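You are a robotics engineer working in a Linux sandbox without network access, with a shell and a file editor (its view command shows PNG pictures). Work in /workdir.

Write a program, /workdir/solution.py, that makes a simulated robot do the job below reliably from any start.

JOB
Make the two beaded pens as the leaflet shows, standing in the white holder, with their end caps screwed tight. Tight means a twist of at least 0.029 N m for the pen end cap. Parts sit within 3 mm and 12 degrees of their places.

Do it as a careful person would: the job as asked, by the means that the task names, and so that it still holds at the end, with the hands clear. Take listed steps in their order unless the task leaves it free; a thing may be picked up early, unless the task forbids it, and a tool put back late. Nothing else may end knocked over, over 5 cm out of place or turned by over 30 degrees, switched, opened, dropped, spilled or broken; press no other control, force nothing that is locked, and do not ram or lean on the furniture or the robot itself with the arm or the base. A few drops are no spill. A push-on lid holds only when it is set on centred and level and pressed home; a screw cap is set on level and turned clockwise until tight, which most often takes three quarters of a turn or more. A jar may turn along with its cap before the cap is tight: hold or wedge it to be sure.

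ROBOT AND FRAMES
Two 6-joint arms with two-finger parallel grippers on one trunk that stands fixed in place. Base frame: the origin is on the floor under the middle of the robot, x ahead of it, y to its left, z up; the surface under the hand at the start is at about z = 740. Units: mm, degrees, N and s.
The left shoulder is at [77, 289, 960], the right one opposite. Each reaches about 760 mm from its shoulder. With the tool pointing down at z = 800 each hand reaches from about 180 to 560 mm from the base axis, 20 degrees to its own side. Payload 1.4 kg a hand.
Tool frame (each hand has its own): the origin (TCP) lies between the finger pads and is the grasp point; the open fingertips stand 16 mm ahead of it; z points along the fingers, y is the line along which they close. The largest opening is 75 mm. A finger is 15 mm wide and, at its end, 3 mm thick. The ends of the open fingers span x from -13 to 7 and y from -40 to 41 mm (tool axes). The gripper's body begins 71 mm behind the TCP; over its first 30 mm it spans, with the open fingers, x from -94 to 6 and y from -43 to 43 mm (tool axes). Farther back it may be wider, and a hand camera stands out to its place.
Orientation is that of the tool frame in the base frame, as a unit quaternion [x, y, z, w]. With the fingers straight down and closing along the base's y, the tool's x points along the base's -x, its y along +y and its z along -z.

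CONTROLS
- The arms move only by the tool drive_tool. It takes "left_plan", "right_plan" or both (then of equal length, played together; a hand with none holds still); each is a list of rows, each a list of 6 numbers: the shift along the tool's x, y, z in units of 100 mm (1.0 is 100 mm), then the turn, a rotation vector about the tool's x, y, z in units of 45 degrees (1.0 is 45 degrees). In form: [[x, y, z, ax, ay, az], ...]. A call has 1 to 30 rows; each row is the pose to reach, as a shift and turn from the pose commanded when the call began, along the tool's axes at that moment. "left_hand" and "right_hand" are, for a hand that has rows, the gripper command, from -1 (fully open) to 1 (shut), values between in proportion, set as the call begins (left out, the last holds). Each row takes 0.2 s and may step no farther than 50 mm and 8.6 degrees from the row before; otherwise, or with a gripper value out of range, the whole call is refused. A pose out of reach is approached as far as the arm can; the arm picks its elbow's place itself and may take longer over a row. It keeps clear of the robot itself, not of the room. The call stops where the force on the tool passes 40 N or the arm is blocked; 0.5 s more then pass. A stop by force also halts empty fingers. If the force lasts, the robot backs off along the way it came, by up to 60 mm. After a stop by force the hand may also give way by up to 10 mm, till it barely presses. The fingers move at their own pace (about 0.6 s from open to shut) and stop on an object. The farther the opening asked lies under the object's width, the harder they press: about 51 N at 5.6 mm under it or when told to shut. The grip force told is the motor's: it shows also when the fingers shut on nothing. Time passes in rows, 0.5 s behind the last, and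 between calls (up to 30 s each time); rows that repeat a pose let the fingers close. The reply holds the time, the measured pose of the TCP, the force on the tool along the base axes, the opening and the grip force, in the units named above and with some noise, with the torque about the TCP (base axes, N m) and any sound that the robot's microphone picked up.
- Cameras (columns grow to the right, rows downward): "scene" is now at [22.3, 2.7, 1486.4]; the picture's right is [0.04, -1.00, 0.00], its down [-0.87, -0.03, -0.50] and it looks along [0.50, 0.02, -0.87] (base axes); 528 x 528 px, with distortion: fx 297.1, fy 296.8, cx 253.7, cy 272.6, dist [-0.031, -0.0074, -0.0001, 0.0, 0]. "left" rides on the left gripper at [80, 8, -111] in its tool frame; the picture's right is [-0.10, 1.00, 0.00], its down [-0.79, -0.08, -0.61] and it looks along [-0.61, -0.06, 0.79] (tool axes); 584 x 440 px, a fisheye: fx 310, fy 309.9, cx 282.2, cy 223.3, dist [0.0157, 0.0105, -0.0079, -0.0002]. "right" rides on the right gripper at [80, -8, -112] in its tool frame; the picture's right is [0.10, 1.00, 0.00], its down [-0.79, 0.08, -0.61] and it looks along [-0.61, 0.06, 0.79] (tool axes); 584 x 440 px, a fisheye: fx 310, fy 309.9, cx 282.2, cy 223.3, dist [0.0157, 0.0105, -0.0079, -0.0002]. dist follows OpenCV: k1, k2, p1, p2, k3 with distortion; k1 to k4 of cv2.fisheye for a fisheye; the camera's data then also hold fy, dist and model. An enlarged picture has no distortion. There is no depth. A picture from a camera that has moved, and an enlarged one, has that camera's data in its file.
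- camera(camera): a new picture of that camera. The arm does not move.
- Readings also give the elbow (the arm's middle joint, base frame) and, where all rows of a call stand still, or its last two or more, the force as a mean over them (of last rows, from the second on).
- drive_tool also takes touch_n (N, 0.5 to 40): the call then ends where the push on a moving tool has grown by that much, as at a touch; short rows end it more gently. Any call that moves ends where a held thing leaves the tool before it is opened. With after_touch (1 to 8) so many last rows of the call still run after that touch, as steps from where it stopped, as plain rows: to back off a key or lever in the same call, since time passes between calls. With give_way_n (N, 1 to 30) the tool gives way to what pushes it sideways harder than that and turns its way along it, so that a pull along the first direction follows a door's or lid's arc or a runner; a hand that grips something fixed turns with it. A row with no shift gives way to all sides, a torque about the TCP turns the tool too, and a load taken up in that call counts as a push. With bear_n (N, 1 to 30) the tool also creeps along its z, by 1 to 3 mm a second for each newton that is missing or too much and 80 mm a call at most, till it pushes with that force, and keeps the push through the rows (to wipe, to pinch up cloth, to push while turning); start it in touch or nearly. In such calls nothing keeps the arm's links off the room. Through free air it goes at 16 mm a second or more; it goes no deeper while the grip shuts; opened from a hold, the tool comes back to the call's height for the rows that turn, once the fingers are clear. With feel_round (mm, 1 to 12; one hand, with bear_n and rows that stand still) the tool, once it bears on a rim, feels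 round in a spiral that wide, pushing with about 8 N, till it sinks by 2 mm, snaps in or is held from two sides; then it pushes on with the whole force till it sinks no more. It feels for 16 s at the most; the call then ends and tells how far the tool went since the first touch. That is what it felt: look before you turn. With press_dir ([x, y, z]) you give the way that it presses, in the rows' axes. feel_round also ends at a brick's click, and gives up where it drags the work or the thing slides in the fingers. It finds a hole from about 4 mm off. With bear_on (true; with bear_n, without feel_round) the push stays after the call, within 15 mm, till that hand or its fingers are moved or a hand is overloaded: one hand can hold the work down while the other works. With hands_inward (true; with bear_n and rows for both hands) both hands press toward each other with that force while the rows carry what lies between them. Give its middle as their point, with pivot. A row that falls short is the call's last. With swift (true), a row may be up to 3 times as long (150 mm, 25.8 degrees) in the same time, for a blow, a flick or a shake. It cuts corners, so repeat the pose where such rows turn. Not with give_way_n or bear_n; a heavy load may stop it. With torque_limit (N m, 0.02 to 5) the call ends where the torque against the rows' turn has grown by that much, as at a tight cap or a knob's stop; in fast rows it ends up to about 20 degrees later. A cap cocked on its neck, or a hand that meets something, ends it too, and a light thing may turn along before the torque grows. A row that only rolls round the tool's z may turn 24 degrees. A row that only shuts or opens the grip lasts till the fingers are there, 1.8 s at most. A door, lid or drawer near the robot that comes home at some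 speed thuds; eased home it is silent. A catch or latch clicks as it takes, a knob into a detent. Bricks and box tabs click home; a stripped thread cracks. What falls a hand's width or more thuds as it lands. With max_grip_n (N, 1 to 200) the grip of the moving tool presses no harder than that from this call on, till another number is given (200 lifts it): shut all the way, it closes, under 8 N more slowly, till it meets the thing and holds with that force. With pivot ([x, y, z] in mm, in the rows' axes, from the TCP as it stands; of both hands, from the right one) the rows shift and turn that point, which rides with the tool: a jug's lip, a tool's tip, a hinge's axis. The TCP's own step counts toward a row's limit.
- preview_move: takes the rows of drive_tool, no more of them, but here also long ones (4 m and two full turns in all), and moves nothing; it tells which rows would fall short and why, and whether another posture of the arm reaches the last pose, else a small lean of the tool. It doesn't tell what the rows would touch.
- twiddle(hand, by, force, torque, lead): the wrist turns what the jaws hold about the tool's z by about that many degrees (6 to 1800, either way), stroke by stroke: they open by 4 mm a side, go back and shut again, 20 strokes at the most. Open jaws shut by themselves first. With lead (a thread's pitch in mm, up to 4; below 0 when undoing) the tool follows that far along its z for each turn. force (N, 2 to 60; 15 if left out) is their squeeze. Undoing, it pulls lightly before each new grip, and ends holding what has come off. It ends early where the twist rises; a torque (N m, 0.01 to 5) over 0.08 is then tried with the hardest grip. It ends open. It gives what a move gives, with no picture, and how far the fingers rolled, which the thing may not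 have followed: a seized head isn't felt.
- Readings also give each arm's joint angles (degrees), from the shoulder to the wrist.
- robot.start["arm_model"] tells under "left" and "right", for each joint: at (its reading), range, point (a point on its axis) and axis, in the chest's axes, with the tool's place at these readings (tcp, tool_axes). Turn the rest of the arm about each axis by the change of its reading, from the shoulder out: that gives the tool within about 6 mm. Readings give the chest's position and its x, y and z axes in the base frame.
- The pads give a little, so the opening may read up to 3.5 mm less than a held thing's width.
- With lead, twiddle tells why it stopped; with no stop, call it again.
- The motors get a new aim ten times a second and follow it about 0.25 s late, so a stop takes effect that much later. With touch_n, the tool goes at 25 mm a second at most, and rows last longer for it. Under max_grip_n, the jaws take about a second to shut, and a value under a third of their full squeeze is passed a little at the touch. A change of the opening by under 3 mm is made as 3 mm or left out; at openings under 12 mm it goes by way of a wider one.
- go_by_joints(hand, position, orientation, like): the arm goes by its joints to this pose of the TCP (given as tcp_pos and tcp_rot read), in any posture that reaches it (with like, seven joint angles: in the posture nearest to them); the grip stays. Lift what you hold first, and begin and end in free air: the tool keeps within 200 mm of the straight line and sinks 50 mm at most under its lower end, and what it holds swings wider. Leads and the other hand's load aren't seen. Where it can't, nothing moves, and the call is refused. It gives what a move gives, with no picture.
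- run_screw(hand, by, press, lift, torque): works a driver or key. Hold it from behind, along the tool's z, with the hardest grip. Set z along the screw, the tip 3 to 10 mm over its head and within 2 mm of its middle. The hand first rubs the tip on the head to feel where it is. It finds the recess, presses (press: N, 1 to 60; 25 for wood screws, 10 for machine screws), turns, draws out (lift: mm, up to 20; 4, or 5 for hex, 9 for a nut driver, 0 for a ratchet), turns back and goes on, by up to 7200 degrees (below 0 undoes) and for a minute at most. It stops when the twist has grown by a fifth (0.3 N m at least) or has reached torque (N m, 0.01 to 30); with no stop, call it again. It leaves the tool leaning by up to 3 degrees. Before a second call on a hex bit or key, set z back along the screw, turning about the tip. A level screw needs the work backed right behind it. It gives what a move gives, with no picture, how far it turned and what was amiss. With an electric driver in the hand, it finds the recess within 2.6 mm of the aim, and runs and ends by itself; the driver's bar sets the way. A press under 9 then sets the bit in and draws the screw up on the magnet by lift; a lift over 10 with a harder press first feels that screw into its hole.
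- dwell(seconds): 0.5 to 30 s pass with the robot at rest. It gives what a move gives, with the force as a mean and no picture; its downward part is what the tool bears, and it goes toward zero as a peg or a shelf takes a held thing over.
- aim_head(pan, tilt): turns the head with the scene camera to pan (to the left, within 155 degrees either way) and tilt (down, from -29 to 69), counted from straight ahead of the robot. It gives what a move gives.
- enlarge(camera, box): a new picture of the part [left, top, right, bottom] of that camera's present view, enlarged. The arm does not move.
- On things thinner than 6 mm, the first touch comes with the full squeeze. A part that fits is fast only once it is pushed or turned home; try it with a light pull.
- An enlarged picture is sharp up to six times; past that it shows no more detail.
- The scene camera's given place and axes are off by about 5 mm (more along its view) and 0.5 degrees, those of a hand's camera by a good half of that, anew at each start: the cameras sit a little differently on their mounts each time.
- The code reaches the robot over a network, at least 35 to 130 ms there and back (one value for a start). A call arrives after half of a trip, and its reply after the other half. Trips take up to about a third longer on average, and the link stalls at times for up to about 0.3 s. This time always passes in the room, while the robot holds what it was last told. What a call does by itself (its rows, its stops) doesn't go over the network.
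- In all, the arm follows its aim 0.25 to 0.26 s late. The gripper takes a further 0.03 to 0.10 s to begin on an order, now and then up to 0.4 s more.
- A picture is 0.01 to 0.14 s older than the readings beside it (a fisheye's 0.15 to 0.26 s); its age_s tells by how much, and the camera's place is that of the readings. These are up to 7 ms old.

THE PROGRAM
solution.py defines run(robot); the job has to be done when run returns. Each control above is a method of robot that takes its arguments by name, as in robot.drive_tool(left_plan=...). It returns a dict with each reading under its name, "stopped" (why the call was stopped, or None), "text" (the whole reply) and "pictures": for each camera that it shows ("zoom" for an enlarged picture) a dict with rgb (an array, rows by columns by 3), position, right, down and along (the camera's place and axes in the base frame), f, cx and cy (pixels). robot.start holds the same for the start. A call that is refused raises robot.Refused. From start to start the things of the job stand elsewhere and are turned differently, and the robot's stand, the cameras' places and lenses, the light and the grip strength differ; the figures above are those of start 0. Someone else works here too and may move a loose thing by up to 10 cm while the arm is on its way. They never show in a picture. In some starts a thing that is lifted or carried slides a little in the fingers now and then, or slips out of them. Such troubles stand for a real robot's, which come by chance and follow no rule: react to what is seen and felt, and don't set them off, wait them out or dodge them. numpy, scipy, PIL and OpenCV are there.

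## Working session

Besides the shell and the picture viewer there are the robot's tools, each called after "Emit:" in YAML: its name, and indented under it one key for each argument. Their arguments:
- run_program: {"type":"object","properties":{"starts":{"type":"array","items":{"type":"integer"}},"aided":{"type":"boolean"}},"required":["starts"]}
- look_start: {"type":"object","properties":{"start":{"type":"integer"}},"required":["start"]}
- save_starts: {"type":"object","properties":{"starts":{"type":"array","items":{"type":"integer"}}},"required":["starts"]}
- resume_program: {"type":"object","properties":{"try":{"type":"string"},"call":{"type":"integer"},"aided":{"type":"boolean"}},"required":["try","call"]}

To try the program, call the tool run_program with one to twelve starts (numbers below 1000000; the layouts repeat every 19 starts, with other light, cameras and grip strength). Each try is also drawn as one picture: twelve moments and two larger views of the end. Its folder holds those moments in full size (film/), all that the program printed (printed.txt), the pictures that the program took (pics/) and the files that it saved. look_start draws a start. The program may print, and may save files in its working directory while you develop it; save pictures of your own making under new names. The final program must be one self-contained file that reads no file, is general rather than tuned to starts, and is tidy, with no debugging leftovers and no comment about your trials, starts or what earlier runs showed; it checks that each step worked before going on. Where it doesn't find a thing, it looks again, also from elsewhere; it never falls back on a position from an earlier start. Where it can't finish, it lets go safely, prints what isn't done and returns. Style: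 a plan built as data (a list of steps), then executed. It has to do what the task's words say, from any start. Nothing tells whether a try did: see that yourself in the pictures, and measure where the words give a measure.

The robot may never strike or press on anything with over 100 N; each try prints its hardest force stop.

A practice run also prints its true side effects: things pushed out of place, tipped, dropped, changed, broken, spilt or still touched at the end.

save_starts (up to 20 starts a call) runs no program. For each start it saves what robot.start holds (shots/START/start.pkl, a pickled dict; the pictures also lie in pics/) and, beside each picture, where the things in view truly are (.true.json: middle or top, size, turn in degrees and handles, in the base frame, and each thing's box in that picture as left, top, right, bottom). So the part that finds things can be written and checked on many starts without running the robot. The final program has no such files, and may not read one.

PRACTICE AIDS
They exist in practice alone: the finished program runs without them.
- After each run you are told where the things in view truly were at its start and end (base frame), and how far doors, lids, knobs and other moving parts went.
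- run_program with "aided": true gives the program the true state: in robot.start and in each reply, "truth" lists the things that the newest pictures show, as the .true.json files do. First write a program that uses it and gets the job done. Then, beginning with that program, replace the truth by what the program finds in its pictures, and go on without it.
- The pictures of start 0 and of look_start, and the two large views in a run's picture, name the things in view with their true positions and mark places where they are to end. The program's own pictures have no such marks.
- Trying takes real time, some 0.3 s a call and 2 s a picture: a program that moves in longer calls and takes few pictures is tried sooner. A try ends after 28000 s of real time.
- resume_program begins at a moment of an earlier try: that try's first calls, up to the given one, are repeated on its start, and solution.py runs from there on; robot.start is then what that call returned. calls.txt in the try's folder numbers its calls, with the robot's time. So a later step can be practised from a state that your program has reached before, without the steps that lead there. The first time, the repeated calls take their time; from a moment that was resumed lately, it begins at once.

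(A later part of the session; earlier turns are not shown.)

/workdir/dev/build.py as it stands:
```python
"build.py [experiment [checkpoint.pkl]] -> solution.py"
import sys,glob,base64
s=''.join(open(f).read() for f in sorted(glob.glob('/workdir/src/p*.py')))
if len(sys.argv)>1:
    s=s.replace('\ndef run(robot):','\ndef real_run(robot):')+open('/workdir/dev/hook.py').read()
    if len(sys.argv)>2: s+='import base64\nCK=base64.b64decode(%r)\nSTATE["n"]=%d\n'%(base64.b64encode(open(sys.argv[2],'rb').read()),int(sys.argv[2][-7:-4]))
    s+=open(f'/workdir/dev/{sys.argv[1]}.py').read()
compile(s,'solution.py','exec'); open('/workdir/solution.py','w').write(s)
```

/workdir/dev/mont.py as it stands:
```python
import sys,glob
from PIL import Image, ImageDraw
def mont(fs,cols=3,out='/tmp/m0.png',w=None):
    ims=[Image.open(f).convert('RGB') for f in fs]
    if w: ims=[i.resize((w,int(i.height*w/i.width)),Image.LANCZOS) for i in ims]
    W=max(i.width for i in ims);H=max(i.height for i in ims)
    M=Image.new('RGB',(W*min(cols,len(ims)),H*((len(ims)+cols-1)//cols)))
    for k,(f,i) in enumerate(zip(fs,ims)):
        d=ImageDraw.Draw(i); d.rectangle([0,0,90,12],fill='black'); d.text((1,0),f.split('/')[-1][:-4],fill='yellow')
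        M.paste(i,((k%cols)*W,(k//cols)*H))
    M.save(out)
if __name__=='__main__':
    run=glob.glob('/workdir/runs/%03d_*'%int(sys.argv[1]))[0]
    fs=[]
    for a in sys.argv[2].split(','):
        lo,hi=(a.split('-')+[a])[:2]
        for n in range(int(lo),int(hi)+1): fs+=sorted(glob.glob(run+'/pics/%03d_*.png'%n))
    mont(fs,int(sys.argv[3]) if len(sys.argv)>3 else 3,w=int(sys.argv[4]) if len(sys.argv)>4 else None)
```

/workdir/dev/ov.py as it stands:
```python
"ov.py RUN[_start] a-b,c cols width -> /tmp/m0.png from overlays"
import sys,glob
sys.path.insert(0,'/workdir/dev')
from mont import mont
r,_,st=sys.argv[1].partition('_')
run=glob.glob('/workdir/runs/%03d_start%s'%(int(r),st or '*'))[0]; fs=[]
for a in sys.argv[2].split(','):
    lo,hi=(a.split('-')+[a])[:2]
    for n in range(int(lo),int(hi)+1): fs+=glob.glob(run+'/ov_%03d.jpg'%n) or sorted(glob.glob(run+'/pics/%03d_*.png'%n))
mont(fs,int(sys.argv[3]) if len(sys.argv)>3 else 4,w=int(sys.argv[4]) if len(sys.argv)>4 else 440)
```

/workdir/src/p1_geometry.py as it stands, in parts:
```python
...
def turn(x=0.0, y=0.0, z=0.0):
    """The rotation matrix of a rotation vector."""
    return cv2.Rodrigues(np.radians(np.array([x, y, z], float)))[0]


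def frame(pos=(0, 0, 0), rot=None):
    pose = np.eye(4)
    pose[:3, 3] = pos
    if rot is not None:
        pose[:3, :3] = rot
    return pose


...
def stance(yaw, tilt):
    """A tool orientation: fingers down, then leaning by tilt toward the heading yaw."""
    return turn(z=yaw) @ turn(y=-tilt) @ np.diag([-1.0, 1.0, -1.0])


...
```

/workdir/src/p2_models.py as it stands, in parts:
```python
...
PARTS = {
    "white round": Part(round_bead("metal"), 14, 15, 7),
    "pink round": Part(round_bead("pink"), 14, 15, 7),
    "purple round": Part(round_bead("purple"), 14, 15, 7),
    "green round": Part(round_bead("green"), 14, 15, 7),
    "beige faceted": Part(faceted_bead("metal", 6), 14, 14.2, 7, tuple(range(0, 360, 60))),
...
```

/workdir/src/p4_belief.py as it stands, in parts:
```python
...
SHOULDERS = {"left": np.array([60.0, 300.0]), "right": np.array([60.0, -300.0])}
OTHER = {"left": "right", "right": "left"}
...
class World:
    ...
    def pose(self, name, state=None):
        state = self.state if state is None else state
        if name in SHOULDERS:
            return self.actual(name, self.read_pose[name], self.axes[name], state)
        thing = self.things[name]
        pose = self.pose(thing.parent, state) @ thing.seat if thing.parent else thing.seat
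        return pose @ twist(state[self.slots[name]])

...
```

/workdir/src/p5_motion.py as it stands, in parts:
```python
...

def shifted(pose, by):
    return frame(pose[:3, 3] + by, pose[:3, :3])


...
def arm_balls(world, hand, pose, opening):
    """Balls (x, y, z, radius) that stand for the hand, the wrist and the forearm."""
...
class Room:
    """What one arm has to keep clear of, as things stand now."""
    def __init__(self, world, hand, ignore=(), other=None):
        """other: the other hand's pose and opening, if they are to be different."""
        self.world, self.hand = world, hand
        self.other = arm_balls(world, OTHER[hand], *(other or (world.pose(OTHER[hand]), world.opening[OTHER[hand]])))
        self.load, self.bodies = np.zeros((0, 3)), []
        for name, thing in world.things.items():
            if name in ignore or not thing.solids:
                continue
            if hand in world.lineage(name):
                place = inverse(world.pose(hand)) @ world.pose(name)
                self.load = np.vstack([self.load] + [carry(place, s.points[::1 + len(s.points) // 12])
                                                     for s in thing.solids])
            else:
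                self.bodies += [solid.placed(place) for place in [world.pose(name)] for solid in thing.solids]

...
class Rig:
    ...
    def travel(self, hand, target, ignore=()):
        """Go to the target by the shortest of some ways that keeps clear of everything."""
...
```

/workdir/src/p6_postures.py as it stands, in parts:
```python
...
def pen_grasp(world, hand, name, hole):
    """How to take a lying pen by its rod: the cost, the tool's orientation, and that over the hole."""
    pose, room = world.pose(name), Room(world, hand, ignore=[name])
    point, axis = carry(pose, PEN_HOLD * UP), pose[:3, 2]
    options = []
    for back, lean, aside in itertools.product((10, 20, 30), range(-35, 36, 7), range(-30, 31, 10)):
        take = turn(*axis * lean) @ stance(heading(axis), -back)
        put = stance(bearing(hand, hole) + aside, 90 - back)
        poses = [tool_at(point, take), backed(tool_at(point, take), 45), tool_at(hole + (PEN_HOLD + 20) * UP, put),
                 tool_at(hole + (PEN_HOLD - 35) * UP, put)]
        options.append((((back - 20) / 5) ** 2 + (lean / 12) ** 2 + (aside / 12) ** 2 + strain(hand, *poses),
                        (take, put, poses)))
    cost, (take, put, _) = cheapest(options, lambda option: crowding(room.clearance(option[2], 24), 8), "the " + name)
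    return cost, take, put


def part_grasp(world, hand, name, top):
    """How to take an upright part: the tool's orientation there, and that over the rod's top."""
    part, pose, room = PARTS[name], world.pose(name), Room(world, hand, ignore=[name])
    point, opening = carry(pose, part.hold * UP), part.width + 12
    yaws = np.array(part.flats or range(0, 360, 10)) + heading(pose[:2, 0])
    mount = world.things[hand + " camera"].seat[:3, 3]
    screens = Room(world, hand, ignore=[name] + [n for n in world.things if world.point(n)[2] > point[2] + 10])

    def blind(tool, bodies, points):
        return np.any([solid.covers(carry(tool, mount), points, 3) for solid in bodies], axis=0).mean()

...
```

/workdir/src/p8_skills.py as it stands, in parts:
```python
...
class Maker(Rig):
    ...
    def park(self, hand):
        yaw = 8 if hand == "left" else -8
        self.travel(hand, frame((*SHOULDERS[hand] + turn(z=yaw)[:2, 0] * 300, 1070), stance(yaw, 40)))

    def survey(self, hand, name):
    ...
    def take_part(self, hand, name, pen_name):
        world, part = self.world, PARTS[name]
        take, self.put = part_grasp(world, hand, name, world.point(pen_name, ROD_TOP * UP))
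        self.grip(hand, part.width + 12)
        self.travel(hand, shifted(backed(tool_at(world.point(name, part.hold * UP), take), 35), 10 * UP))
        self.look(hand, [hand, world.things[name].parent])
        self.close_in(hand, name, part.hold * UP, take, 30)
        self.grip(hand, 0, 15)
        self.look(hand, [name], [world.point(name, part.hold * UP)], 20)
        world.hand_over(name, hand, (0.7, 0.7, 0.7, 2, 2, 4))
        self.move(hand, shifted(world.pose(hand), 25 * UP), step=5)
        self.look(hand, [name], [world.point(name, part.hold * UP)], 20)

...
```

```bash
cd /workdir && python3 - <<'E'
import re
p='src/p5_motion.py'; s=open(p).read()
s=s.replace("""        self.other = arm_balls(world, OTHER[hand], *(other or (world.pose(OTHER[hand]), world.opening[OTHER[hand]])))
""","""        if OTHER[hand] in ignore:
            other = (parked(OTHER[hand]), 75)
        self.other = arm_balls(world, OTHER[hand], *(other or (world.pose(OTHER[hand]), world.opening[OTHER[hand]])))
""")
s=s.replace('''def shifted(pose, by):''','''def parked(hand):
    yaw = 8 if hand == "left" else -8
    return frame((*SHOULDERS[hand] + turn(z=yaw)[:2, 0] * 300, 1070), stance(yaw, 40))


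def shifted(pose, by):''')
open(p,'w').write(s)
p='src/p6_postures.py'; s=open(p).read()
s=s.replace("part, pose, room = PARTS[name], world.pose(name), Room(world, hand, ignore=[name])","part, pose, room = PARTS[name], world.pose(name), Room(world, hand, ignore=[name, OTHER[hand]])")
s=s.replace("pose, room = world.pose(name), Room(world, hand, ignore=[name])","pose, room = world.pose(name), Room(world, hand, ignore=[name, OTHER[hand]])")
open(p,'w').write(s)
p='src/p8_skills.py'; s=open(p).read()
s=s.replace("""        yaw = 8 if hand == "left" else -8
        self.travel(hand, frame((*SHOULDERS[hand] + turn(z=yaw)[:2, 0] * 300, 1070), stance(yaw, 40)))
""","""        self.travel(hand, parked(hand))
""")
s=s.replace("""        world, part = self.world, PARTS[name]
        take, self.put""","""        world, part = self.world, PARTS[name]
        self.park(OTHER[hand])
        take, self.put""")
open(p,'w').write(s)
E
python3 dev/build.py x1 && python3 dev/fake.py 2>&1 | tail -40 | cut -c1-220
```

```text
0 margin 2 calls 119 pics 70 sim 219 cpu 5  []
1 margin 9 calls 119 pics 70 sim 222 cpu 5  []
2 margin 10 calls 119 pics 70 sim 220 cpu 5  []
3 margin 6 calls 119 pics 70 sim 223 cpu 5  []
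4 margin 13 calls 119 pics 70 sim 223 cpu 6  [('the pink pen', 27)]
5 margin 6 calls 119 pics 70 sim 222 cpu 6  []
6 margin 10 calls 120 pics 70 sim 224 cpu 5  []
7 margin 3 calls 119 pics 70 sim 219 cpu 5  []
8 margin -2 calls 119 pics 70 sim 217 cpu 5  []
9 margin 6 calls 119 pics 70 sim 221 cpu 5  []
10 margin 2 calls 119 pics 70 sim 222 cpu 5  []
11 margin 3 calls 119 pics 70 sim 221 cpu 5  []
12 margin 7 calls 119 pics 70 sim 221 cpu 5  []
13 margin 0 calls 121 pics 70 sim 228 cpu 5  []
14 margin 4 calls 121 pics 70 sim 227 cpu 5  []
15 margin 6 calls 121 pics 70 sim 225 cpu 5  []
16 margin 9 calls 121 pics 70 sim 223 cpu 5  []
17 margin 8 calls 119 pics 70 sim 221 cpu 5  []
18 margin 4 calls 119 pics 70 sim 222 cpu 5  []
```

Emit:
run_program:
  starts: [2]
  aided: true

```text
start 2: the program ran to its end; ended at 301 s after 246 calls; force stops 0; side effects: none; picture: runs/009_start2/film.png
truly, at the start (base frame, mm): pen holder middle [488.0, 78.0, 760.0], turned 78.0 degrees; beadable pen middle [344.0, 128.0, 764.0], turned -83.0 degrees; round bead middle [537.0, 310.0, 769.0], turned -69.0 degrees; faceted bead middle [376.0, -201.0, 769.0], turned -120.0 degrees; flower bead middle [500.0, 238.0, 774.0], turned -69.0 degrees; round bead middle [483.0, -136.0, 769.0], turned -120.0 degrees; beadable pen middle [387.0, 133.0, 764.0], turned -83.0 degrees; round bead middle [428.0, -231.0, 769.0], turned -120.0 degrees; star bead middle [431.0, -106.0, 774.0], turned -120.0 degrees; faceted bead middle [557.0, 258.0, 769.0], turned -69.0 degrees; round bead middle [462.0, 340.0, 769.0], turned -69.0 degrees; pen end cap middle [481.0, 289.0, 769.0], turned -69.0 degrees; pen end cap middle [455.0, -183.0, 769.0], turned -120.0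 degrees; short divider middle [390.0, -620.0, 764.0], turned -90.0 degrees; long divider middle [430.0, -620.0, 764.0], turned -90.0 degrees; short divider middle [470.0, -620.0, 764.0], turned -90.0 degrees
truly, at the end (base frame, mm): pen holder middle [488.0, 78.0, 760.0], turned 78.0 degrees; beadable pen middle [497.0, 116.0, 822.0], turned -36.0 degrees; round bead middle [497.0, 116.0, 833.0], turned -91.0 degrees; faceted bead middle [497.0, 117.0, 847.0], turned -78.0 degrees; flower bead middle [496.0, 117.0, 866.0], turned -25.0 degrees; round bead middle [497.0, 116.0, 885.0], turned -97.0 degrees; beadable pen middle [387.0, 133.0, 764.0], turned -159.0 degrees; star bead middle [431.0, -105.0, 774.0], turned -120.0 degrees; faceted bead middle [556.0, 259.0, 769.0], turned -69.0 degrees; round bead middle [461.0, 340.0, 769.0], turned -69.0 degrees; pen end cap middle [481.0, 289.0, 769.0], turned -69.0 degrees; pen rest middle [365.0, 134.0, 752.0], turned -83.0 degrees; pin board middle [509.0, 300.0, 754.0], turned -69.0 degrees; cube bead middle [518.0, 362.0, 768.0], turned -69.0 degrees; heart bead middle [403.0, -153.0, 774.0], turned -120.0 degrees; pin board middle [429.0, -168.0, 754.0], turned -120.0 degrees
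```

View /workdir/runs/009_start2/film.png

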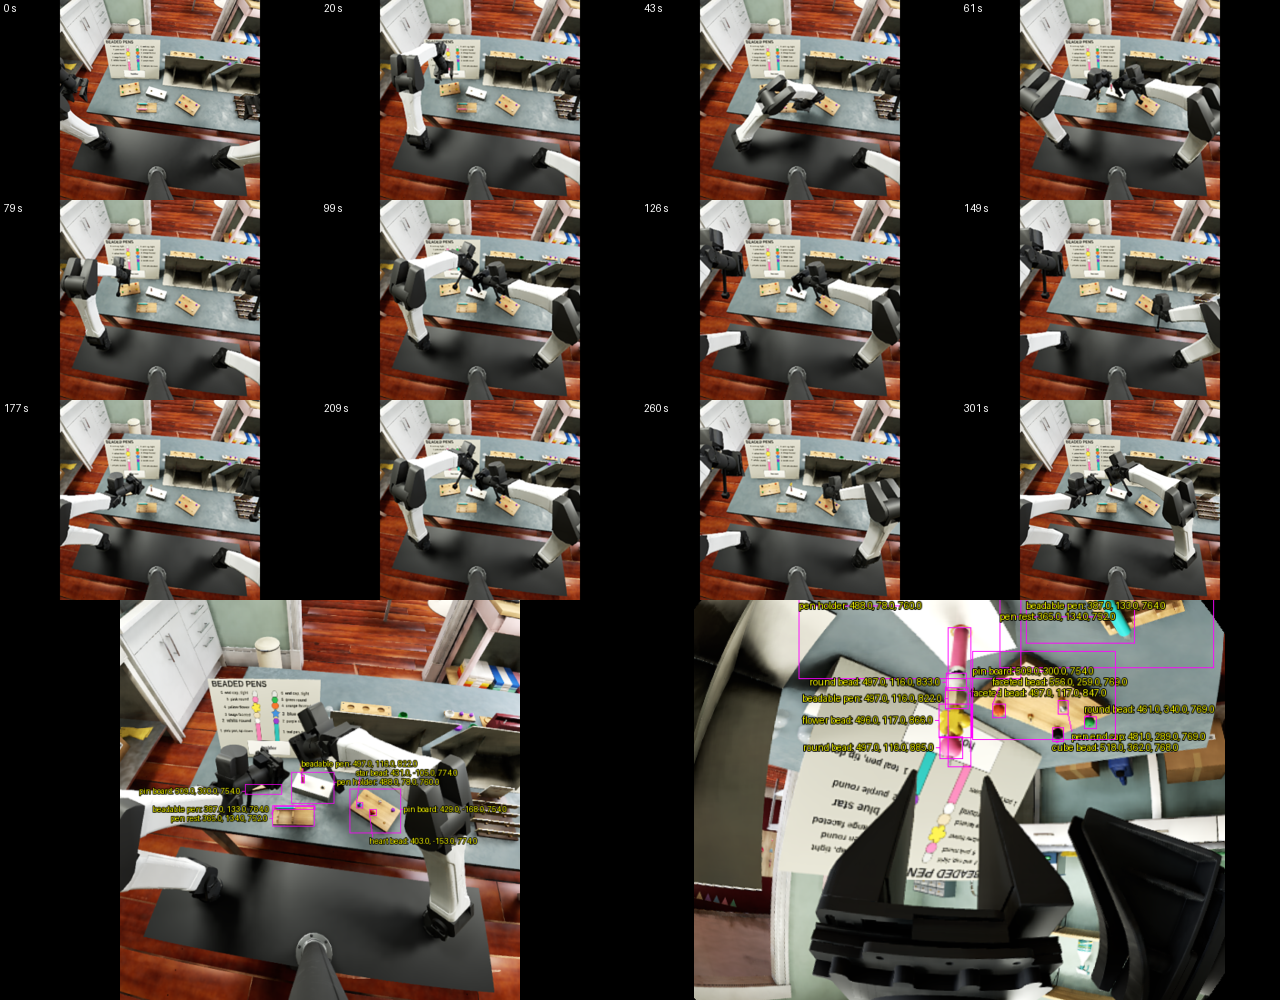

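```bash
cd /workdir && ls runs/009_start2/*.pkl; awk '/take_part left white/,/CHECKPOINT beige/' runs/009_start2/log.txt | cut -c1-190
```

```text
runs/009_start2/ck_049.pkl
runs/009_start2/ck_092.pkl
runs/009_start2/ck_134.pkl
runs/009_start2/ck_182.pkl
runs/009_start2/ck_246.pkl
runs/009_start2/rec.pkl
 49   69.3 == take_part left white round pink pen
 49   69.3 == park right
 50   73.4 play right 17  at [ 359.6 -340.5 1068.1] err [ 2.61  1.58 -2.28] 0.3 F [-0.5, 0.3, -0.1] w 75.1 0.0  
 51   75.5 play left 2 {'max_grip_n': 200, 'left_hand': 0.28} at [449.9 134.9 903.7] err [-0.6  0.1 -0.3] 0.3 F [0.7, -0.6, -0.3] w 27.4 0.1  
 52   78.6 play left 12  at [508.8 306.6 820.4] err [-2.39 -1.66  2.02] 0.5 F [-0.5, -0.1, 0.1] w 27.4 0.0  
 53   78.6    fit left left OK 0.80 [ 0.74  0.08 -0.66  0.09 -0.06  0.06]
 53   78.6    fit left left board OK 0.87 [-2.36  1.18 -1.83 -0.28  0.21  0.36]
 54   81.1 play left 8  at [524.3 310.1 783.4] err [-2.62 -0.04 -0.9 ] 0.5 F [-0.2, -0.6, 0.3] w 27.4 0.0  
 55   81.1    fit left white round OK 0.97 [-0.79  0.13  0.04  0.02  0.02 -0.02]
 56   82.4 play left 3  at [528.7 309.5 783. ] err [ 0.97 -0.33  0.42] 0.3 F [-1.9, 0.2, 0.4] w 27.4 0.1  
 57   83.6 play left 3  at [529.8 310.3 780.3] err [ 0.01  0.3  -0.37] 0.3 F [-0.2, 0.1, 0.0] w 27.4 0.0  
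 58   84.7 play left 3  at [530.2 309.8 779.2] err [-0.3  -0.12  0.23] 0.0 F [-0.8, -0.4, 0.1] w 27.4 0.0  
 59   84.7    fit left white round OK 1.00 [ 0.14 -0.37 -0.15  0.01 -0.01  0.12]
 60   88.0 play left 7 {'max_grip_n': 15, 'left_hand': 1.0} at [532.8 309.7 780.3] err [ 2.24 -0.74  1.23] 0.4 F [-0.3, -0.3, 0.8] w 12.9 13.7  
 61   88.0    fit left white round OK 0.98 [-0.42  0.02  0.3   0.01 -0.03  0.13]
 62   90.9 play left 11  at [530.3 310.  798. ] err [-2.23  0.19 -6.88] 0.5 F [0.2, 0.0, 0.2] w 12.9 14.5  
 63   90.9    fit left white round OK 0.98 [-0.05 -0.07  0.06 -0.01 -0.06 -0.04]
 63   90.9 == thread left white round pink pen
 63   90.9 == line_up left white round pink pen
 64   95.2 play right 17  at [438.9  50.3 951.7] err [-1.92 -1.98  1.58] 0.4 F [-0.9, -1.3, 0.1] w 75.1 0.0  
 65   99.0 play left 15  at [494.7 118.8 934.6] err [0.66 2.64 5.26] 0.5 F [-0.6, 0.8, 0.6] w 12.9 13.9  
 66   99.0    fit right pink pen OK 0.96 [ 0.9   0.26 -0.2   0.22 -0.08  0.  ]
 66   99.0    fit right white round OK 0.93 [-0.51 -0.84 -0.07  0.38  0.15  0.07]
 67   99.0    fit left pink pen OK 0.91 [-0.03 -0.21 -0.44  0.07  0.36 -0.01]
 67   99.0    fit left white round OK 1.00 [ 0.01 -0.02 -0.14 -0.03  0.01  0.15]
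 68  100.6 play left 3  at [493.8 115.9 930.5] err [-1.25 -0.74 -1.13] 0.5 F [-0.8, 0.5, 0.3] w 12.9 13.9  
 69  101.8 play left 3  at [495.8 115.5 929.3] err [ 0.85 -0.3   1.8 ] 0.2 F [-0.7, -0.3, -0.3] w 12.9 13.8  
 70  103.0 play left 3  at [496.6 116.2 927.2] err [1.36 0.26 0.9 ] 0.3 F [-2.4, 1.0, -1.2] w 12.9 14.2  
 71  104.1 play left 3  at [495.  115.5 923.4] err [-0.29 -0.42 -0.8 ] 0.1 F [0.5, -0.1, 0.3] w 12.9 14.2  
 72  105.3 play left 3  at [495.1 115.5 922.2] err [ 0.   -0.44  0.45] 0.1 F [0.3, 0.5, 0.5] w 12.9 13.9  
 73  105.3    fit right pink pen OK 1.00 [-0.21  0.    0.29 -0.05 -0.    0.01]
 73  105.3    fit right white round OK 1.00 [ 0.26 -0.13 -0.02  0.23  0.31 -0.34]
 74  105.3    fit left pink pen OK 0.97 [ 0.12  0.08  0.11 -0.02 -0.03 -0.06]
 74  105.3    fit left white round OK 1.00 [-0.01 -0.13 -0.01  0.09  0.02  0.27]
 75  106.9 play left 3  at [495.  114.9 920.4] err [-0.06 -0.83  1.59] 0.2 F [-0.3, 0.3, -1.3] w 12.9 13.9  
 76  108.0 play left 3  at [494.  115.8 917.6] err [-1.    0.22 -1.21] 0.2 F [-0.3, 0.0, -0.2] w 12.9 13.4  
 77  109.2 play left 3  at [494.2 116.1 917.6] err [-0.48  0.3  -1.07] 0.1 F [-0.2, 1.0, -0.5] w 12.9 13.6  
 78  110.4 play left 3  at [495.  115.8 918.4] err [ 0.25 -0.14 -0.3 ] 0.0 F [-0.6, 0.0, 0.6] w 12.9 14.0  
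 79  110.4    fit right pink pen OK 1.00 [-0.1   0.06 -0.01  0.01 -0.04  0.01]
 79  110.4    fit right white round OK 1.00 [ 0.25 -0.21 -0.22  0.11  0.24 -0.28]
 80  110.4    fit left pink pen OK 1.00 [-0.07  0.1   0.11  0.02  0.12 -0.06]
 80  110.4    fit left white round OK 1.00 [-0.   -0.11 -0.    0.07 -0.01  0.23]
 81  112.0 play left 3  at [494.8 115.7 917. ] err [-0.16 -0.18  0.9 ] 0.2 F [0.1, 0.5, 0.7] w 12.9 13.9  
 82  113.2 play left 3  at [495.3 115.  916.7] err [ 0.5 -0.5  1.7] 0.3 F [0.9, 0.1, 0.5] w 12.9 14.3  
 83  114.3 play left 3  at [495.6 115.5 914.7] err [ 0.75 -0.14  0.  ] 0.2 F [0.6, -0.1, -0.2] w 12.9 14.2  
 84  115.5 play left 3  at [495.1 115.3 912.6] err [ 0.03 -0.2  -0.2 ] 0.2 F [-0.2, -0.2, 1.3] w 12.9 13.8  
 85  115.5    fit right pink pen OK 1.00 [-0.15  0.02  0.02 -0.02 -0.02  0.01]
 85  115.5    fit right white round OK 0.96 [ 0.06 -0.25 -0.07  0.01  0.29  0.05]
 86  117.1 play left 3  at [494.  116.  907.3] err [-1.   0.6 -0.2] 0.2 F [-0.1, 0.7, -0.1] w 12.9 14.4  
 87  118.3 play left 3  at [495.4 115.9 903. ] err [0.71 0.   0.6 ] 0.3 F [-0.4, -0.2, 0.6] w 12.9 14.3  
 88  119.4 play left 3  at [493.9 116.1 897.7] err [-0.9  0.2 -0.3] 0.2 F [0.3, 0.1, -0.1] w 12.9 13.9  
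 89  119.4    fit right pink pen OK 0.96 [-0.14  0.06  0.02 -0.09  0.03  0.02]
 89  119.4    fit right white round OK 1.00 [ 0.42  0.38 -0.03  0.04  0.03 -0.12]
 90  120.8 play left 2 {'max_grip_n': 200, 'left_hand': 0.07} at [495.1 115.7 896.8] err [ 0.8 -0.2 -0.8] 0.3 F [0.0, 0.1, 0.1] w 35.1 0.0  
 91  122.2 play left 4  at [471.2 126.1 936.5] err [ 1.7   0.07 -2.18] 0.0 F [2.1, 0.0, 0.7] w 35.1 0.1  
 92  122.2    fit right pink pen OK 0.96 [ 0.14 -0.66 -0.13  0.01 -0.08 -0.04]
 92  122.2    fit right white round OK 0.96 [ 0.42  0.23  0.17 -0.29  0.24  6.14]
 92  122.2 CHECKPOINT white round
 92  122.2 == take_part right beige faceted pink pen
 92  122.2 == park left
 93  125.7 play left 13  at [ 357.2  341.  1069.9] err [ 0.23 -0.99 -0.24] 0.6 F [-0.9, -1.3, 0.2] w 35.1 0.1  
 94  127.3 play right 2 {'max_grip_n': 200, 'right_hand': 0.3} at [439.2  52.  952.8] err [-0.3  0.2  0.1] 0.2 F [-0.8, 0.2, -0.3] w 26.3 0.0  
 95  130.9 play right 15  at [ 346.9 -202.5  812.2] err [ 1.22  1.31 -1.85] 0.6 F [0.1, -0.7, 1.5] w 26.3 0.0  
 96  130.9    fit right right OK 0.46 [ 0.96 -0.1  -0.15 -0.02 -0.09  0.15]
 96  130.9    fit right right board OK 0.85 [ 1.46  1.43 -3.67 -0.4  -0.65 -0.45]
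 97  133.2 play right 7  at [ 366.  -204.8  782.2] err [-0.76 -1.45 -0.49] 0.6 F [-0.6, 0.7, 0.8] w 26.3 0.0  
 98  133.2    fit right beige faceted OK 0.97 [ 0.82 -1.24 -0.17  0.06 -0.26 -1.57]
 99  134.6 play right 3  at [ 368.9 -202.9  781.4] err [0.76 0.34 0.65] 0.1 F [0.3, 0.1, 0.1] w 26.3 0.0  
100  135.7 play right 3  at [ 369.3 -203.1  778.7] err [-0.85 -0.21 -0.46] 0.1 F [-0.7, 0.3, -0.5] w 26.3 0.0  
101  136.9 play right 3  at [ 370.7 -203.5  778.3] err [ 0.   -0.41  0.25] 0.0 F [-0.3, 0.2, 0.6] w 26.3 0.1  
102  138.1 play right 3  at [ 370.8 -203.5  778.3] err [ 0.1  -0.41  0.  ] 0.0 F [-0.6, -0.1, 0.6] w 26.3 0.0  
103  139.2 play right 3  at [ 372.1 -202.5  778.8] err [1.3  0.59 0.5 ] 0.3 F [-0.7, -1.5, -0.6] w 26.3 0.1  
104  140.4 play right 3  at [ 372.2 -202.2  778.6] err [0.91 0.69 0.53] 0.2 F [0.0, 0.5, 0.7] w 26.3 0.0  
105  141.6 play right 3  at [ 372.  -203.1  778.5] err [ 0.58 -0.26  0.6 ] 0.0 F [0.0, 0.1, 0.1] w 26.3 0.0  
106  142.7 play right 3  at [ 370.8 -203.1  777.1] err [-0.56  0.   -0.82] 0.2 F [-0.2, 0.6, 0.0] w 26.3 0.1  
107  142.7    fit right beige faceted OK 0.92 [ 0.23 -0.97  0.09 -0.05 -0.21 -0.44]
108  145.6 play right 7 {'max_grip_n': 15, 'right_hand': 1.0} at [ 371.2 -203.2  777. ] err [ 0.62 -0.06  0.18] 0.1 F [0.8, -0.1, -0.5] w 14.4 12.5  
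109  145.6    fit right beige faceted OK 0.97 [-0.05 -0.26  0.1  -0.02  0.06  0.11]
110  148.6 play right 11  at [ 368.4 -204.4  798.7] err [-2.05 -1.22 -2.82] 0.3 F [0.8, 0.0, -0.9] w 14.4 12.8  
111  148.6    fit right beige faceted OK 0.93 [ 0.1  -0.15  0.14  0.75  0.51  1.35]
111  148.6 == thread right beige faceted pink pen
111  148.6 == line_up right beige faceted pink pen
112  152.3 play left 14  at [415.9 162.6 937.5] err [0.08 3.24 3.53] 0.5 F [0.6, 0.3, 1.0] w 35.1 0.0  
113  156.4 play right 17  at [497.4 111.7 930.6] err [3.71 0.27 4.56] 0.7 F [-1.6, -1.3, -1.0] w 14.4 13.1  
114  156.4    fit left pink pen OK 0.84 [ 0.3  -0.2  -0.74 -0.16 -0.6  -0.14]
114  156.4    fit left beige faceted OK 0.72 [ 0.85  0.33 -4.04 -0.44  0.18 -0.04]
115  156.4    fit right pink pen OK 0.91 [ 0.69  0.02 -0.24 -0.1  -0.15  0.02]
115  156.4    fit right beige faceted OK 0.90 [ 0.01  0.06 -0.14 -0.26  0.12  0.22]
116  158.0 play right 3  at [495.3 111.  918.6] err [-0.09 -0.55 -5.73] 0.6 F [0.4, 1.5, -0.2] w 14.4 13.0  
117  159.2 play right 3  at [494.8 111.5 918.6] err [-0.1   0.04  0.  ] 0.0 F [0.7, 0.8, -0.6] w 14.4 12.9  
118  159.2    fit left pink pen OK 1.00 [-0.05  0.04 -0.31  0.03  0.15  0.03]
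118  159.2    fit left beige faceted OK 0.89 [ 0.1  -0.39 -0.67 -0.37  0.57  0.44]
119  159.2    fit right pink pen OK 1.00 [-0.19 -0.2   0.18 -0.02  0.01 -0.02]
119  159.2    fit right beige faceted OK 1.00 [-0.03 -0.04  0.   -0.06  0.06  0.31]
120  160.8 play right 3  at [495.  111.8 918.2] err [0.01 0.13 2.28] 0.2 F [-0.1, 0.8, 0.5] w 14.4 12.8  
121  161.9 play right 3  at [494.8 112.2 915.6] err [-0.2   0.3  -0.26] 0.0 F [0.8, 1.0, 0.5] w 14.4 12.6  
122  161.9    fit left pink pen OK 1.00 [-0.22  0.22 -0.2   0.03  0.12  0.03]
122  161.9    fit left beige faceted OK 1.00 [ 0.   -0.1  -0.   -0.22  0.46  0.2 ]
123  161.9    fit right pink pen OK 1.00 [-0.05  0.25 -0.17  0.01 -0.04 -0.01]
123  161.9    fit right beige faceted OK 1.00 [-0.01 -0.03  0.01 -0.02  0.01  0.21]
124  163.5 play right 3  at [495.3 112.  914.9] err [0.26 0.17 1.36] 0.2 F [-0.1, 0.6, 1.0] w 14.4 12.6  
125  164.7 play right 3  at [495.6 112.2 913.6] err [0.3 0.2 0.7] 0.1 F [0.9, 0.3, 0.5] w 14.4 12.4  
126  165.9 play right 3  at [494.4 110.9 908.6] err [-0.82 -0.88 -3.1 ] 0.4 F [1.1, 0.5, -0.6] w 14.4 12.8  
127  165.9    fit left pink pen OK 1.00 [-0.26  0.27 -0.01 -0.01  0.04  0.03]
127  165.9    fit left beige faceted OK 0.81 [-0.32  0.13 -0.59 -0.22 -0.25  0.08]
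128  167.3 play right 3  at [494.6 111.5 904.2] err [ 0.   -0.22  0.9 ] 0.1 F [0.8, 0.1, 0.4] w 14.4 12.7  
129  168.4 play right 3  at [494.6 111.7 899.9] err [0.  0.1 0.6] 0.2 F [0.1, 0.4, -0.1] w 14.4 12.9  
130  169.6 play right 3  at [494.2 111.1 894.4] err [-0.4 -0.6 -0.7] 0.2 F [-0.3, -0.5, -0.3] w 14.4 12.6  
131  169.6    fit left pink pen OK 1.00 [ 0.06  0.   -0.   -0.   -0.    0.  ]
131  169.6    fit left beige faceted OK 1.00 [-0.14  0.07  0.03  0.19 -0.06  0.08]
132  171.0 play right 2 {'max_grip_n': 200, 'right_hand': 0.09} at [494.1 111.4 892.6] err [-0.2  0.2 -1.8] 0.4 F [0.5, 0.7, 0.5] w 34.8 0.1  
133  172.3 play right 4  at [473.   91.4 933.7] err [2.92 2.06 2.3 ] 0.5 F [0.3, 0.6, 0.1] w 34.8 0.0  
134  172.3    fit left pink pen OK 0.94 [-0.08 -0.75  0.28 -0.07  0.13  0.09]
134  172.3    fit left beige faceted OK 0.98 [-0.65  0.17  0.14  0.24 -0.1   3.69]
134  172.3 CHECKPOINT beige faceted
```

```bash
cd /workdir && awk '/CHECKPOINT beige/,/CHECKPOINT pink/' runs/009_start2/log.txt | cut -c1-150 | sed -n '14,200p' | grep -v "fit.*OK [01].[09]" ; python3 dev/ov.py 009 225-246 4 400
```

```text
144  187.9    fit left yellow flower OK 0.54 [-0.46 -2.45 -0.08  0.19 -0.02  1.33]
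145  189.2 play left 3  at [497.7 242.2 781.3] err [-0.49 -1.07 -1.48] 0.4 F [0.5, 0.3, -0.2] w 20.0 0.0  
146  190.4 play left 3  at [497.3 242.7 781.3] err [-0.18 -0.62 -1.67] 0.1 F [0.6, -0.1, 0.3] w 20.0 0.2  
147  191.6 play left 3  at [496.2 244.1 781.4] err [-1.32  0.72 -1.57] 0.4 F [1.1, 0.7, -0.2] w 20.0 0.0  
148  192.7 play left 3  at [496.1 244.  781.8] err [-1.28  0.55 -1.13] 0.1 F [-0.4, -1.1, 0.1] w 20.0 0.1  
149  193.9 play left 3  at [497.1 243.5 782.8] err [-0.3   0.23  0.33] 0.2 F [-0.2, 0.2, 0.0] w 20.0 0.1  
150  195.1 play left 3  at [497.5 243.  783.3] err [-0.09 -0.34  0.29] 0.0 F [0.2, -0.1, 0.5] w 20.0 0.0  
151  195.1    fit left yellow flower OK 0.51 [-0.31  0.33 -0.02  0.12 -0.01  0.79]
152  198.0 play left 7 {'max_grip_n': 15, 'left_hand': 1.0} at [498.7 242.6 784.4] err [ 0.75 -0.92  1.34] 0.5 F [0.8, -0.2, -0.2] w 7.8 30.3  
153  198.0    fit left yellow flower FAIL 0.28 [-0.13  1.17 -0.37 -0.09  0.07  0.05]
154  200.9 play left 11  at [496.9 242.6 807. ] err [-1.51 -0.66 -1.86] 0.2 F [-0.1, -0.8, -0.4] w 7.8 30.1  
155  200.9    fit left yellow flower OK 0.58 [ 0.72 -0.4   0.98 -0.09 -0.18  0.79]
155  200.9 == thread left yellow flower pink pen
155  200.9 == line_up left yellow flower pink pen
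156  205.2 play right 17  at [442.   51.7 951.6] err [-1.25 -2.2   1.42] 0.6 F [-0.7, 0.0, -0.4] w 34.8 0.1  
157  209.3 play left 17  at [495.7 118.6 937.6] err [1.22 0.   4.94] 0.5 F [-1.1, 0.0, 0.0] w 7.4 30.8  
159  209.3    fit left yellow flower OK 0.47 [ 0.25  1.64  0.16 -0.1   0.05  0.09]
160  211.0 play left 3  at [495.  117.8 934.2] err [ 0.6  -1.06  0.34] 0.1 F [0.7, 0.8, 0.6] w 7.4 30.7  
161  212.2 play left 3  at [493.5 118.9 930.3] err [-0.51  0.3  -0.9 ] 0.3 F [-1.0, -0.1, 0.4] w 7.4 30.1  
162  213.4 play left 3  at [494.1 118.2 928.7] err [ 0.13 -0.7   1.4 ] 0.3 F [0.6, 0.0, 1.7] w 7.4 30.4  
163  214.5 play left 3  at [493.8 119.4 926.3] err [-0.04  0.7   0.6 ] 0.4 F [0.4, -0.3, 1.2] w 7.4 30.4  
164  215.7 play left 3  at [494.1 118.8 925.5] err [ 0.2  -0.04  0.63] 0.0 F [-0.8, 0.9, 0.6] w 7.4 30.9  
166  215.7    fit left yellow flower OK 0.47 [ 0.03 -0.03  0.03  0.06  0.02  0.13]
167  217.3 play left 3  at [493.5 118.1 922.1] err [-0.14 -0.64  0.08] 0.2 F [0.2, -0.3, -0.8] w 7.4 30.9  
168  218.5 play left 3  at [493.5 118.3 922.1] err [ 0.   -0.26  0.  ] 0.0 F [-0.6, 1.1, 0.4] w 7.4 30.6  
170  218.5    fit left yellow flower OK 0.53 [ 0.51 -0.17 -0.36 -0.02  0.02 -0.01]
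171  220.2 play left 3  at [493.  117.8 920.3] err [-0.55 -0.48  0.3 ] 0.2 F [-1.2, 1.2, -0.7] w 7.4 30.6  
172  221.3 play left 3  at [492.9 118.5 918.3] err [ 0.   -0.06  0.1 ] 0.0 F [-0.9, 0.6, 0.0] w 7.4 30.3  
173  222.5 play left 3  at [492.6 118.4 917. ] err [-0.3  0.   0.6] 0.0 F [-0.5, -0.5, 0.3] w 7.4 30.6  
174  223.7 play left 3  at [493.3 118.3 914.1] err [ 0.12 -0.2  -1.06] 0.2 F [0.2, 0.5, -0.2] w 7.4 30.2  
176  225.1 play left 3  at [493.2 117.4 910. ] err [ 0.  -0.8  0.9] 0.2 F [0.4, -0.3, -0.2] w 7.4 30.5  
177  226.3 play left 3  at [493.3 118.9 905.4] err [0.1  0.41 0.3 ] 0.2 F [0.1, -0.4, 0.7] w 7.4 30.7  
178  227.4 play left 3  at [492.7 119.1 900.4] err [-0.6   0.3  -0.73] 0.3 F [-0.2, 0.1, 0.3] w 7.4 30.8  
180  228.8 play left 2 {'max_grip_n': 200, 'left_hand': 0.25} at [493.1 118.5 899.9] err [ 0.3 -0.3 -0.4] 0.2 F [-0.4, -1.0, 1.2] w 27.4 0.1  
181  230.2 play left 4  at [468.7 129.7 937.8] err [ 0.81  0.04 -4.1 ] 0.2 F [-0.1, -0.1, -0.1] w 27.4 0.1  
182  230.2 CHECKPOINT yellow flower
182  230.2 == take_part right pink round pink pen
182  230.2 == park left
183  233.4 play left 12  at [ 358.   341.7 1071.9] err [ 1.06 -0.46  1.67] 0.6 F [-0.2, -0.5, 0.2] w 27.4 0.1  
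184  235.4 play right 2 {'max_grip_n': 200, 'right_hand': 0.28} at [442.6  53.7 953. ] err [-0.2  0.1  0.1] 0.3 F [-0.1, -1.0, -0.6] w 26.6 0.1  
185  238.2 play right 11  at [ 460.6 -143.9  816.8] err [3.11 3.15 2.8 ] 1.1 F [-0.4, -0.1, -0.3] w 26.6 0.1  
186  238.2    fit right right OK 0.49 [ 0.2   0.25 -0.2   0.   -0.11 -0.09]
186  238.2    fit right right board OK 0.82 [ 0.11  2.01 -1.97  0.19 -0.1  -0.08]
187  240.7 play right 8  at [ 474.  -142.9  779.3] err [-2.24 -1.49 -3.32] 0.6 F [-0.9, -0.3, 0.1] w 26.6 0.0  
189  242.0 play right 3  at [ 480.1 -140.4  781.1] err [2.66 0.13 1.21] 0.5 F [-1.2, -0.6, -0.1] w 26.6 0.1  
190  243.2 play right 3  at [ 479.2 -141.   778.4] err [-1.19 -1.48  0.03] 0.3 F [-1.1, 0.2, 0.6] w 26.6 0.0  
191  244.3 play right 3  at [ 479.7 -140.   776.8] err [-0.35 -0.33 -1.2 ] 0.2 F [-0.3, 0.0, 0.0] w 26.6 0.0  
192  245.5 play right 3  at [ 480.8 -139.   777.8] err [0.46 0.34 0.28] 0.2 F [-0.2, -0.7, 1.1] w 26.6 0.2  
194  246.8 play right 3  at [ 481.9 -139.1  778.5] err [1.88 0.05 0.26] 0.1 F [-0.2, -0.7, 0.4] w 26.6 0.0  
195  248.0 play right 3  at [ 480.7 -139.3  778. ] err [ 0.54 -0.21 -0.3 ] 0.1 F [-0.5, -0.6, 0.2] w 26.6 0.0  
196  249.1 play right 3  at [ 479.6 -139.   777.2] err [-0.73 -0.02 -0.58] 0.2 F [0.0, 0.3, -0.8] w 26.6 0.0  
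198  250.4 play right 3  at [ 479.7 -139.5  777.1] err [-0.31 -0.54 -0.52] 0.1 F [1.0, -0.1, -0.5] w 26.6 0.2  
199  251.6 play right 3  at [ 479.3 -139.2  777. ] err [-0.82 -0.27 -0.63] 0.1 F [0.1, 0.2, -0.4] w 26.6 0.0  
200  252.8 play right 3  at [ 479.3 -139.2  777. ] err [-0.73 -0.27 -0.7 ] 0.0 F [0.1, 0.1, 0.1] w 26.6 0.0  
201  253.9 play right 3  at [ 480.4 -138.6  777.8] err [0.37 0.33 0.1 ] 0.1 F [-0.1, 0.0, 0.3] w 26.6 0.1  
203  257.0 play right 7 {'max_grip_n': 15, 'right_hand': 1.0} at [ 481.3 -138.3  779. ] err [1.6  0.32 1.28] 0.4 F [0.4, -0.1, 1.3] w 13.7 10.9  
205  259.8 play right 10  at [ 480.  -138.4  800.5] err [-0.85 -0.15 -2.81] 0.2 F [0.4, 1.0, 0.9] w 13.7 11.0  
206  259.8    fit right pink round OK 0.86 [ 0.06 -0.04  0.04  0.18  0.19 -0.01]
206  259.8 == thread right pink round pink pen
206  259.8 == line_up right pink round pink pen
207  263.4 play left 14  at [415.5 160.1 936.9] err [-1.    0.15  2.83] 0.2 F [-1.7, 0.8, 0.4] w 27.4 0.0  
208  267.1 play right 15  at [495.7 112.9 934.1] err [ 1.13 -0.99  5.98] 0.6 F [-1.7, -2.0, -0.4] w 13.7 11.7  
209  267.1    fit left pink round OK 0.87 [ 0.58 -0.14 -2.48  0.44  0.07  0.28]
210  267.1    fit right pink pen OK 0.89 [-0.1  -0.5  -0.37 -0.05 -0.06  0.02]
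211  268.8 play right 3  at [496.7 113.3 931.8] err [1.13 0.85 2.95] 0.2 F [-0.4, 0.4, -0.6] w 13.7 11.1  
212  269.9 play right 3  at [495.5 112.8 926.1] err [-0.44  0.32 -2.8 ] 0.3 F [0.1, 0.3, 0.8] w 13.7 11.6  
213  271.1 play right 3  at [496.2 112.8 923.4] err [0.51 0.4  0.2 ] 0.0 F [-0.3, 0.7, 0.9] w 13.7 11.2  
214  272.2 play right 3  at [495.3 111.9 918.6] err [-0.53 -0.49 -2.11] 0.3 F [1.2, 1.0, 0.0] w 13.7 11.2  
215  273.4 play right 3  at [495.4 112.4 920.5] err [-0.27  0.15 -0.17] 0.1 F [-0.3, -0.5, 0.0] w 13.7 12.1  
218  275.0 play right 3  at [495.5 112.5 919.7] err [-0.24  0.02  1.98] 0.1 F [-0.2, -1.0, -0.1] w 13.7 11.1  
219  276.2 play right 3  at [496.1 112.5 919.5] err [0.25 0.   1.81] 0.1 F [-0.2, -0.9, -0.5] w 13.7 10.9  
220  277.4 play right 3  at [496.5 113.2 918.9] err [0.4  0.7  1.22] 0.2 F [1.2, 0.1, 0.6] w 13.7 11.4  
221  278.5 play right 3  at [496.6 112.8 916.6] err [ 0.59  0.24 -1.  ] 0.0 F [0.4, 1.2, -0.9] w 13.7 11.0  
222  279.7 play right 3  at [496.  112.4 914.9] err [-0.01 -0.08 -1.8 ] 0.2 F [1.1, 0.0, 0.5] w 13.7 11.2  
223  280.9 play right 3  at [495.8 112.4 915. ] err [-0.2   0.   -2.66] 0.0 F [0.7, 0.2, -0.6] w 13.7 11.4  
224  282.0 play right 3  at [495.  111.9 914.7] err [-0.8  -0.5  -2.93] 0.4 F [-0.8, 0.0, -0.3] w 13.7 11.7  
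225  283.2 play right 3  at [496.  112.6 921. ] err [0.17 0.19 3.26] 0.3 F [-0.5, -0.5, -0.5] w 13.7 11.1  
226  284.3 play right 3  at [496.1 112.6 919.9] err [0.1 0.  1.8] 0.1 F [0.2, 1.2, 0.3] w 13.7 10.9  
227  285.5 play right 3  at [495.1 111.8 915.7] err [-0.84 -0.8  -1.95] 0.5 F [0.5, 0.3, -0.2] w 13.7 11.9  
228  286.7 play right 3  at [495.4 112.2 917.7] err [-0.4  -0.19 -0.03] 0.2 F [-0.9, -0.2, -1.1] w 13.7 11.5  
231  288.4 play right 3  at [496.3 113.1 919.5] err [0.5  0.71 2.33] 0.3 F [-0.4, -0.7, -0.3] w 13.7 11.5  
232  289.6 play right 3  at [496.4 112.3 917. ] err [ 0.38 -0.24 -0.69] 0.0 F [-1.0, -0.3, -1.1] w 13.7 11.1  
235  291.2 play right 3  at [495.8 113.  916.8] err [-0.18  0.24  2.16] 0.2 F [0.1, -0.2, 0.2] w 13.7 10.9  
236  292.4 play right 3  at [496.2 113.2 915.2] err [0.4  0.69 0.4 ] 0.2 F [0.5, -0.2, 0.0] w 13.7 11.3  
237  293.6 play right 3  at [496.2 112.6 912.5] err [-0.1   0.07 -0.8 ] 0.3 F [0.7, 0.1, 0.6] w 13.7 11.1  
238  294.7 play right 3  at [495.9 111.9 909.3] err [-0.4  -0.6  -1.36] 0.2 F [-0.7, -0.2, 0.5] w 13.7 11.9  
240  296.1 play right 3  at [496.5 113.4 907.6] err [0.5 1.3 3.3] 0.5 F [0.7, 0.0, 0.1] w 13.7 11.2  
241  297.3 play right 3  at [496.8 112.7 902.4] err [ 0.2   0.06 -0.3 ] 0.2 F [-0.2, 0.1, 0.6] w 13.7 11.8  
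242  298.5 play right 3  at [496.5 112.5 897.3] err [ 0.32 -0.2  -0.2 ] 0.0 F [0.7, 0.0, 0.7] w 13.7 10.9  
243  298.5    fit left pink pen FAIL 0.00 [0. 0. 0. 0. 0. 0.]
244  299.8 play right 2 {'max_grip_n': 200, 'right_hand': 0.07} at [495.9 112.3 893.8] err [-0.6 -0.1 -3.4] 0.2 F [0.2, -0.6, 0.0] w 34.8 0.0  
245  301.2 play right 4  at [472.7  89.  928.5] err [ 0.8  -0.44 -3.18] 0.2 F [1.6, 0.2, -0.5] w 34.8 0.1  
246  301.2    fit left pink round OK 0.81 [-0.35 -0.24 -0.02  0.2  -0.18  4.13]
246  301.2 CHECKPOINT pink round
```

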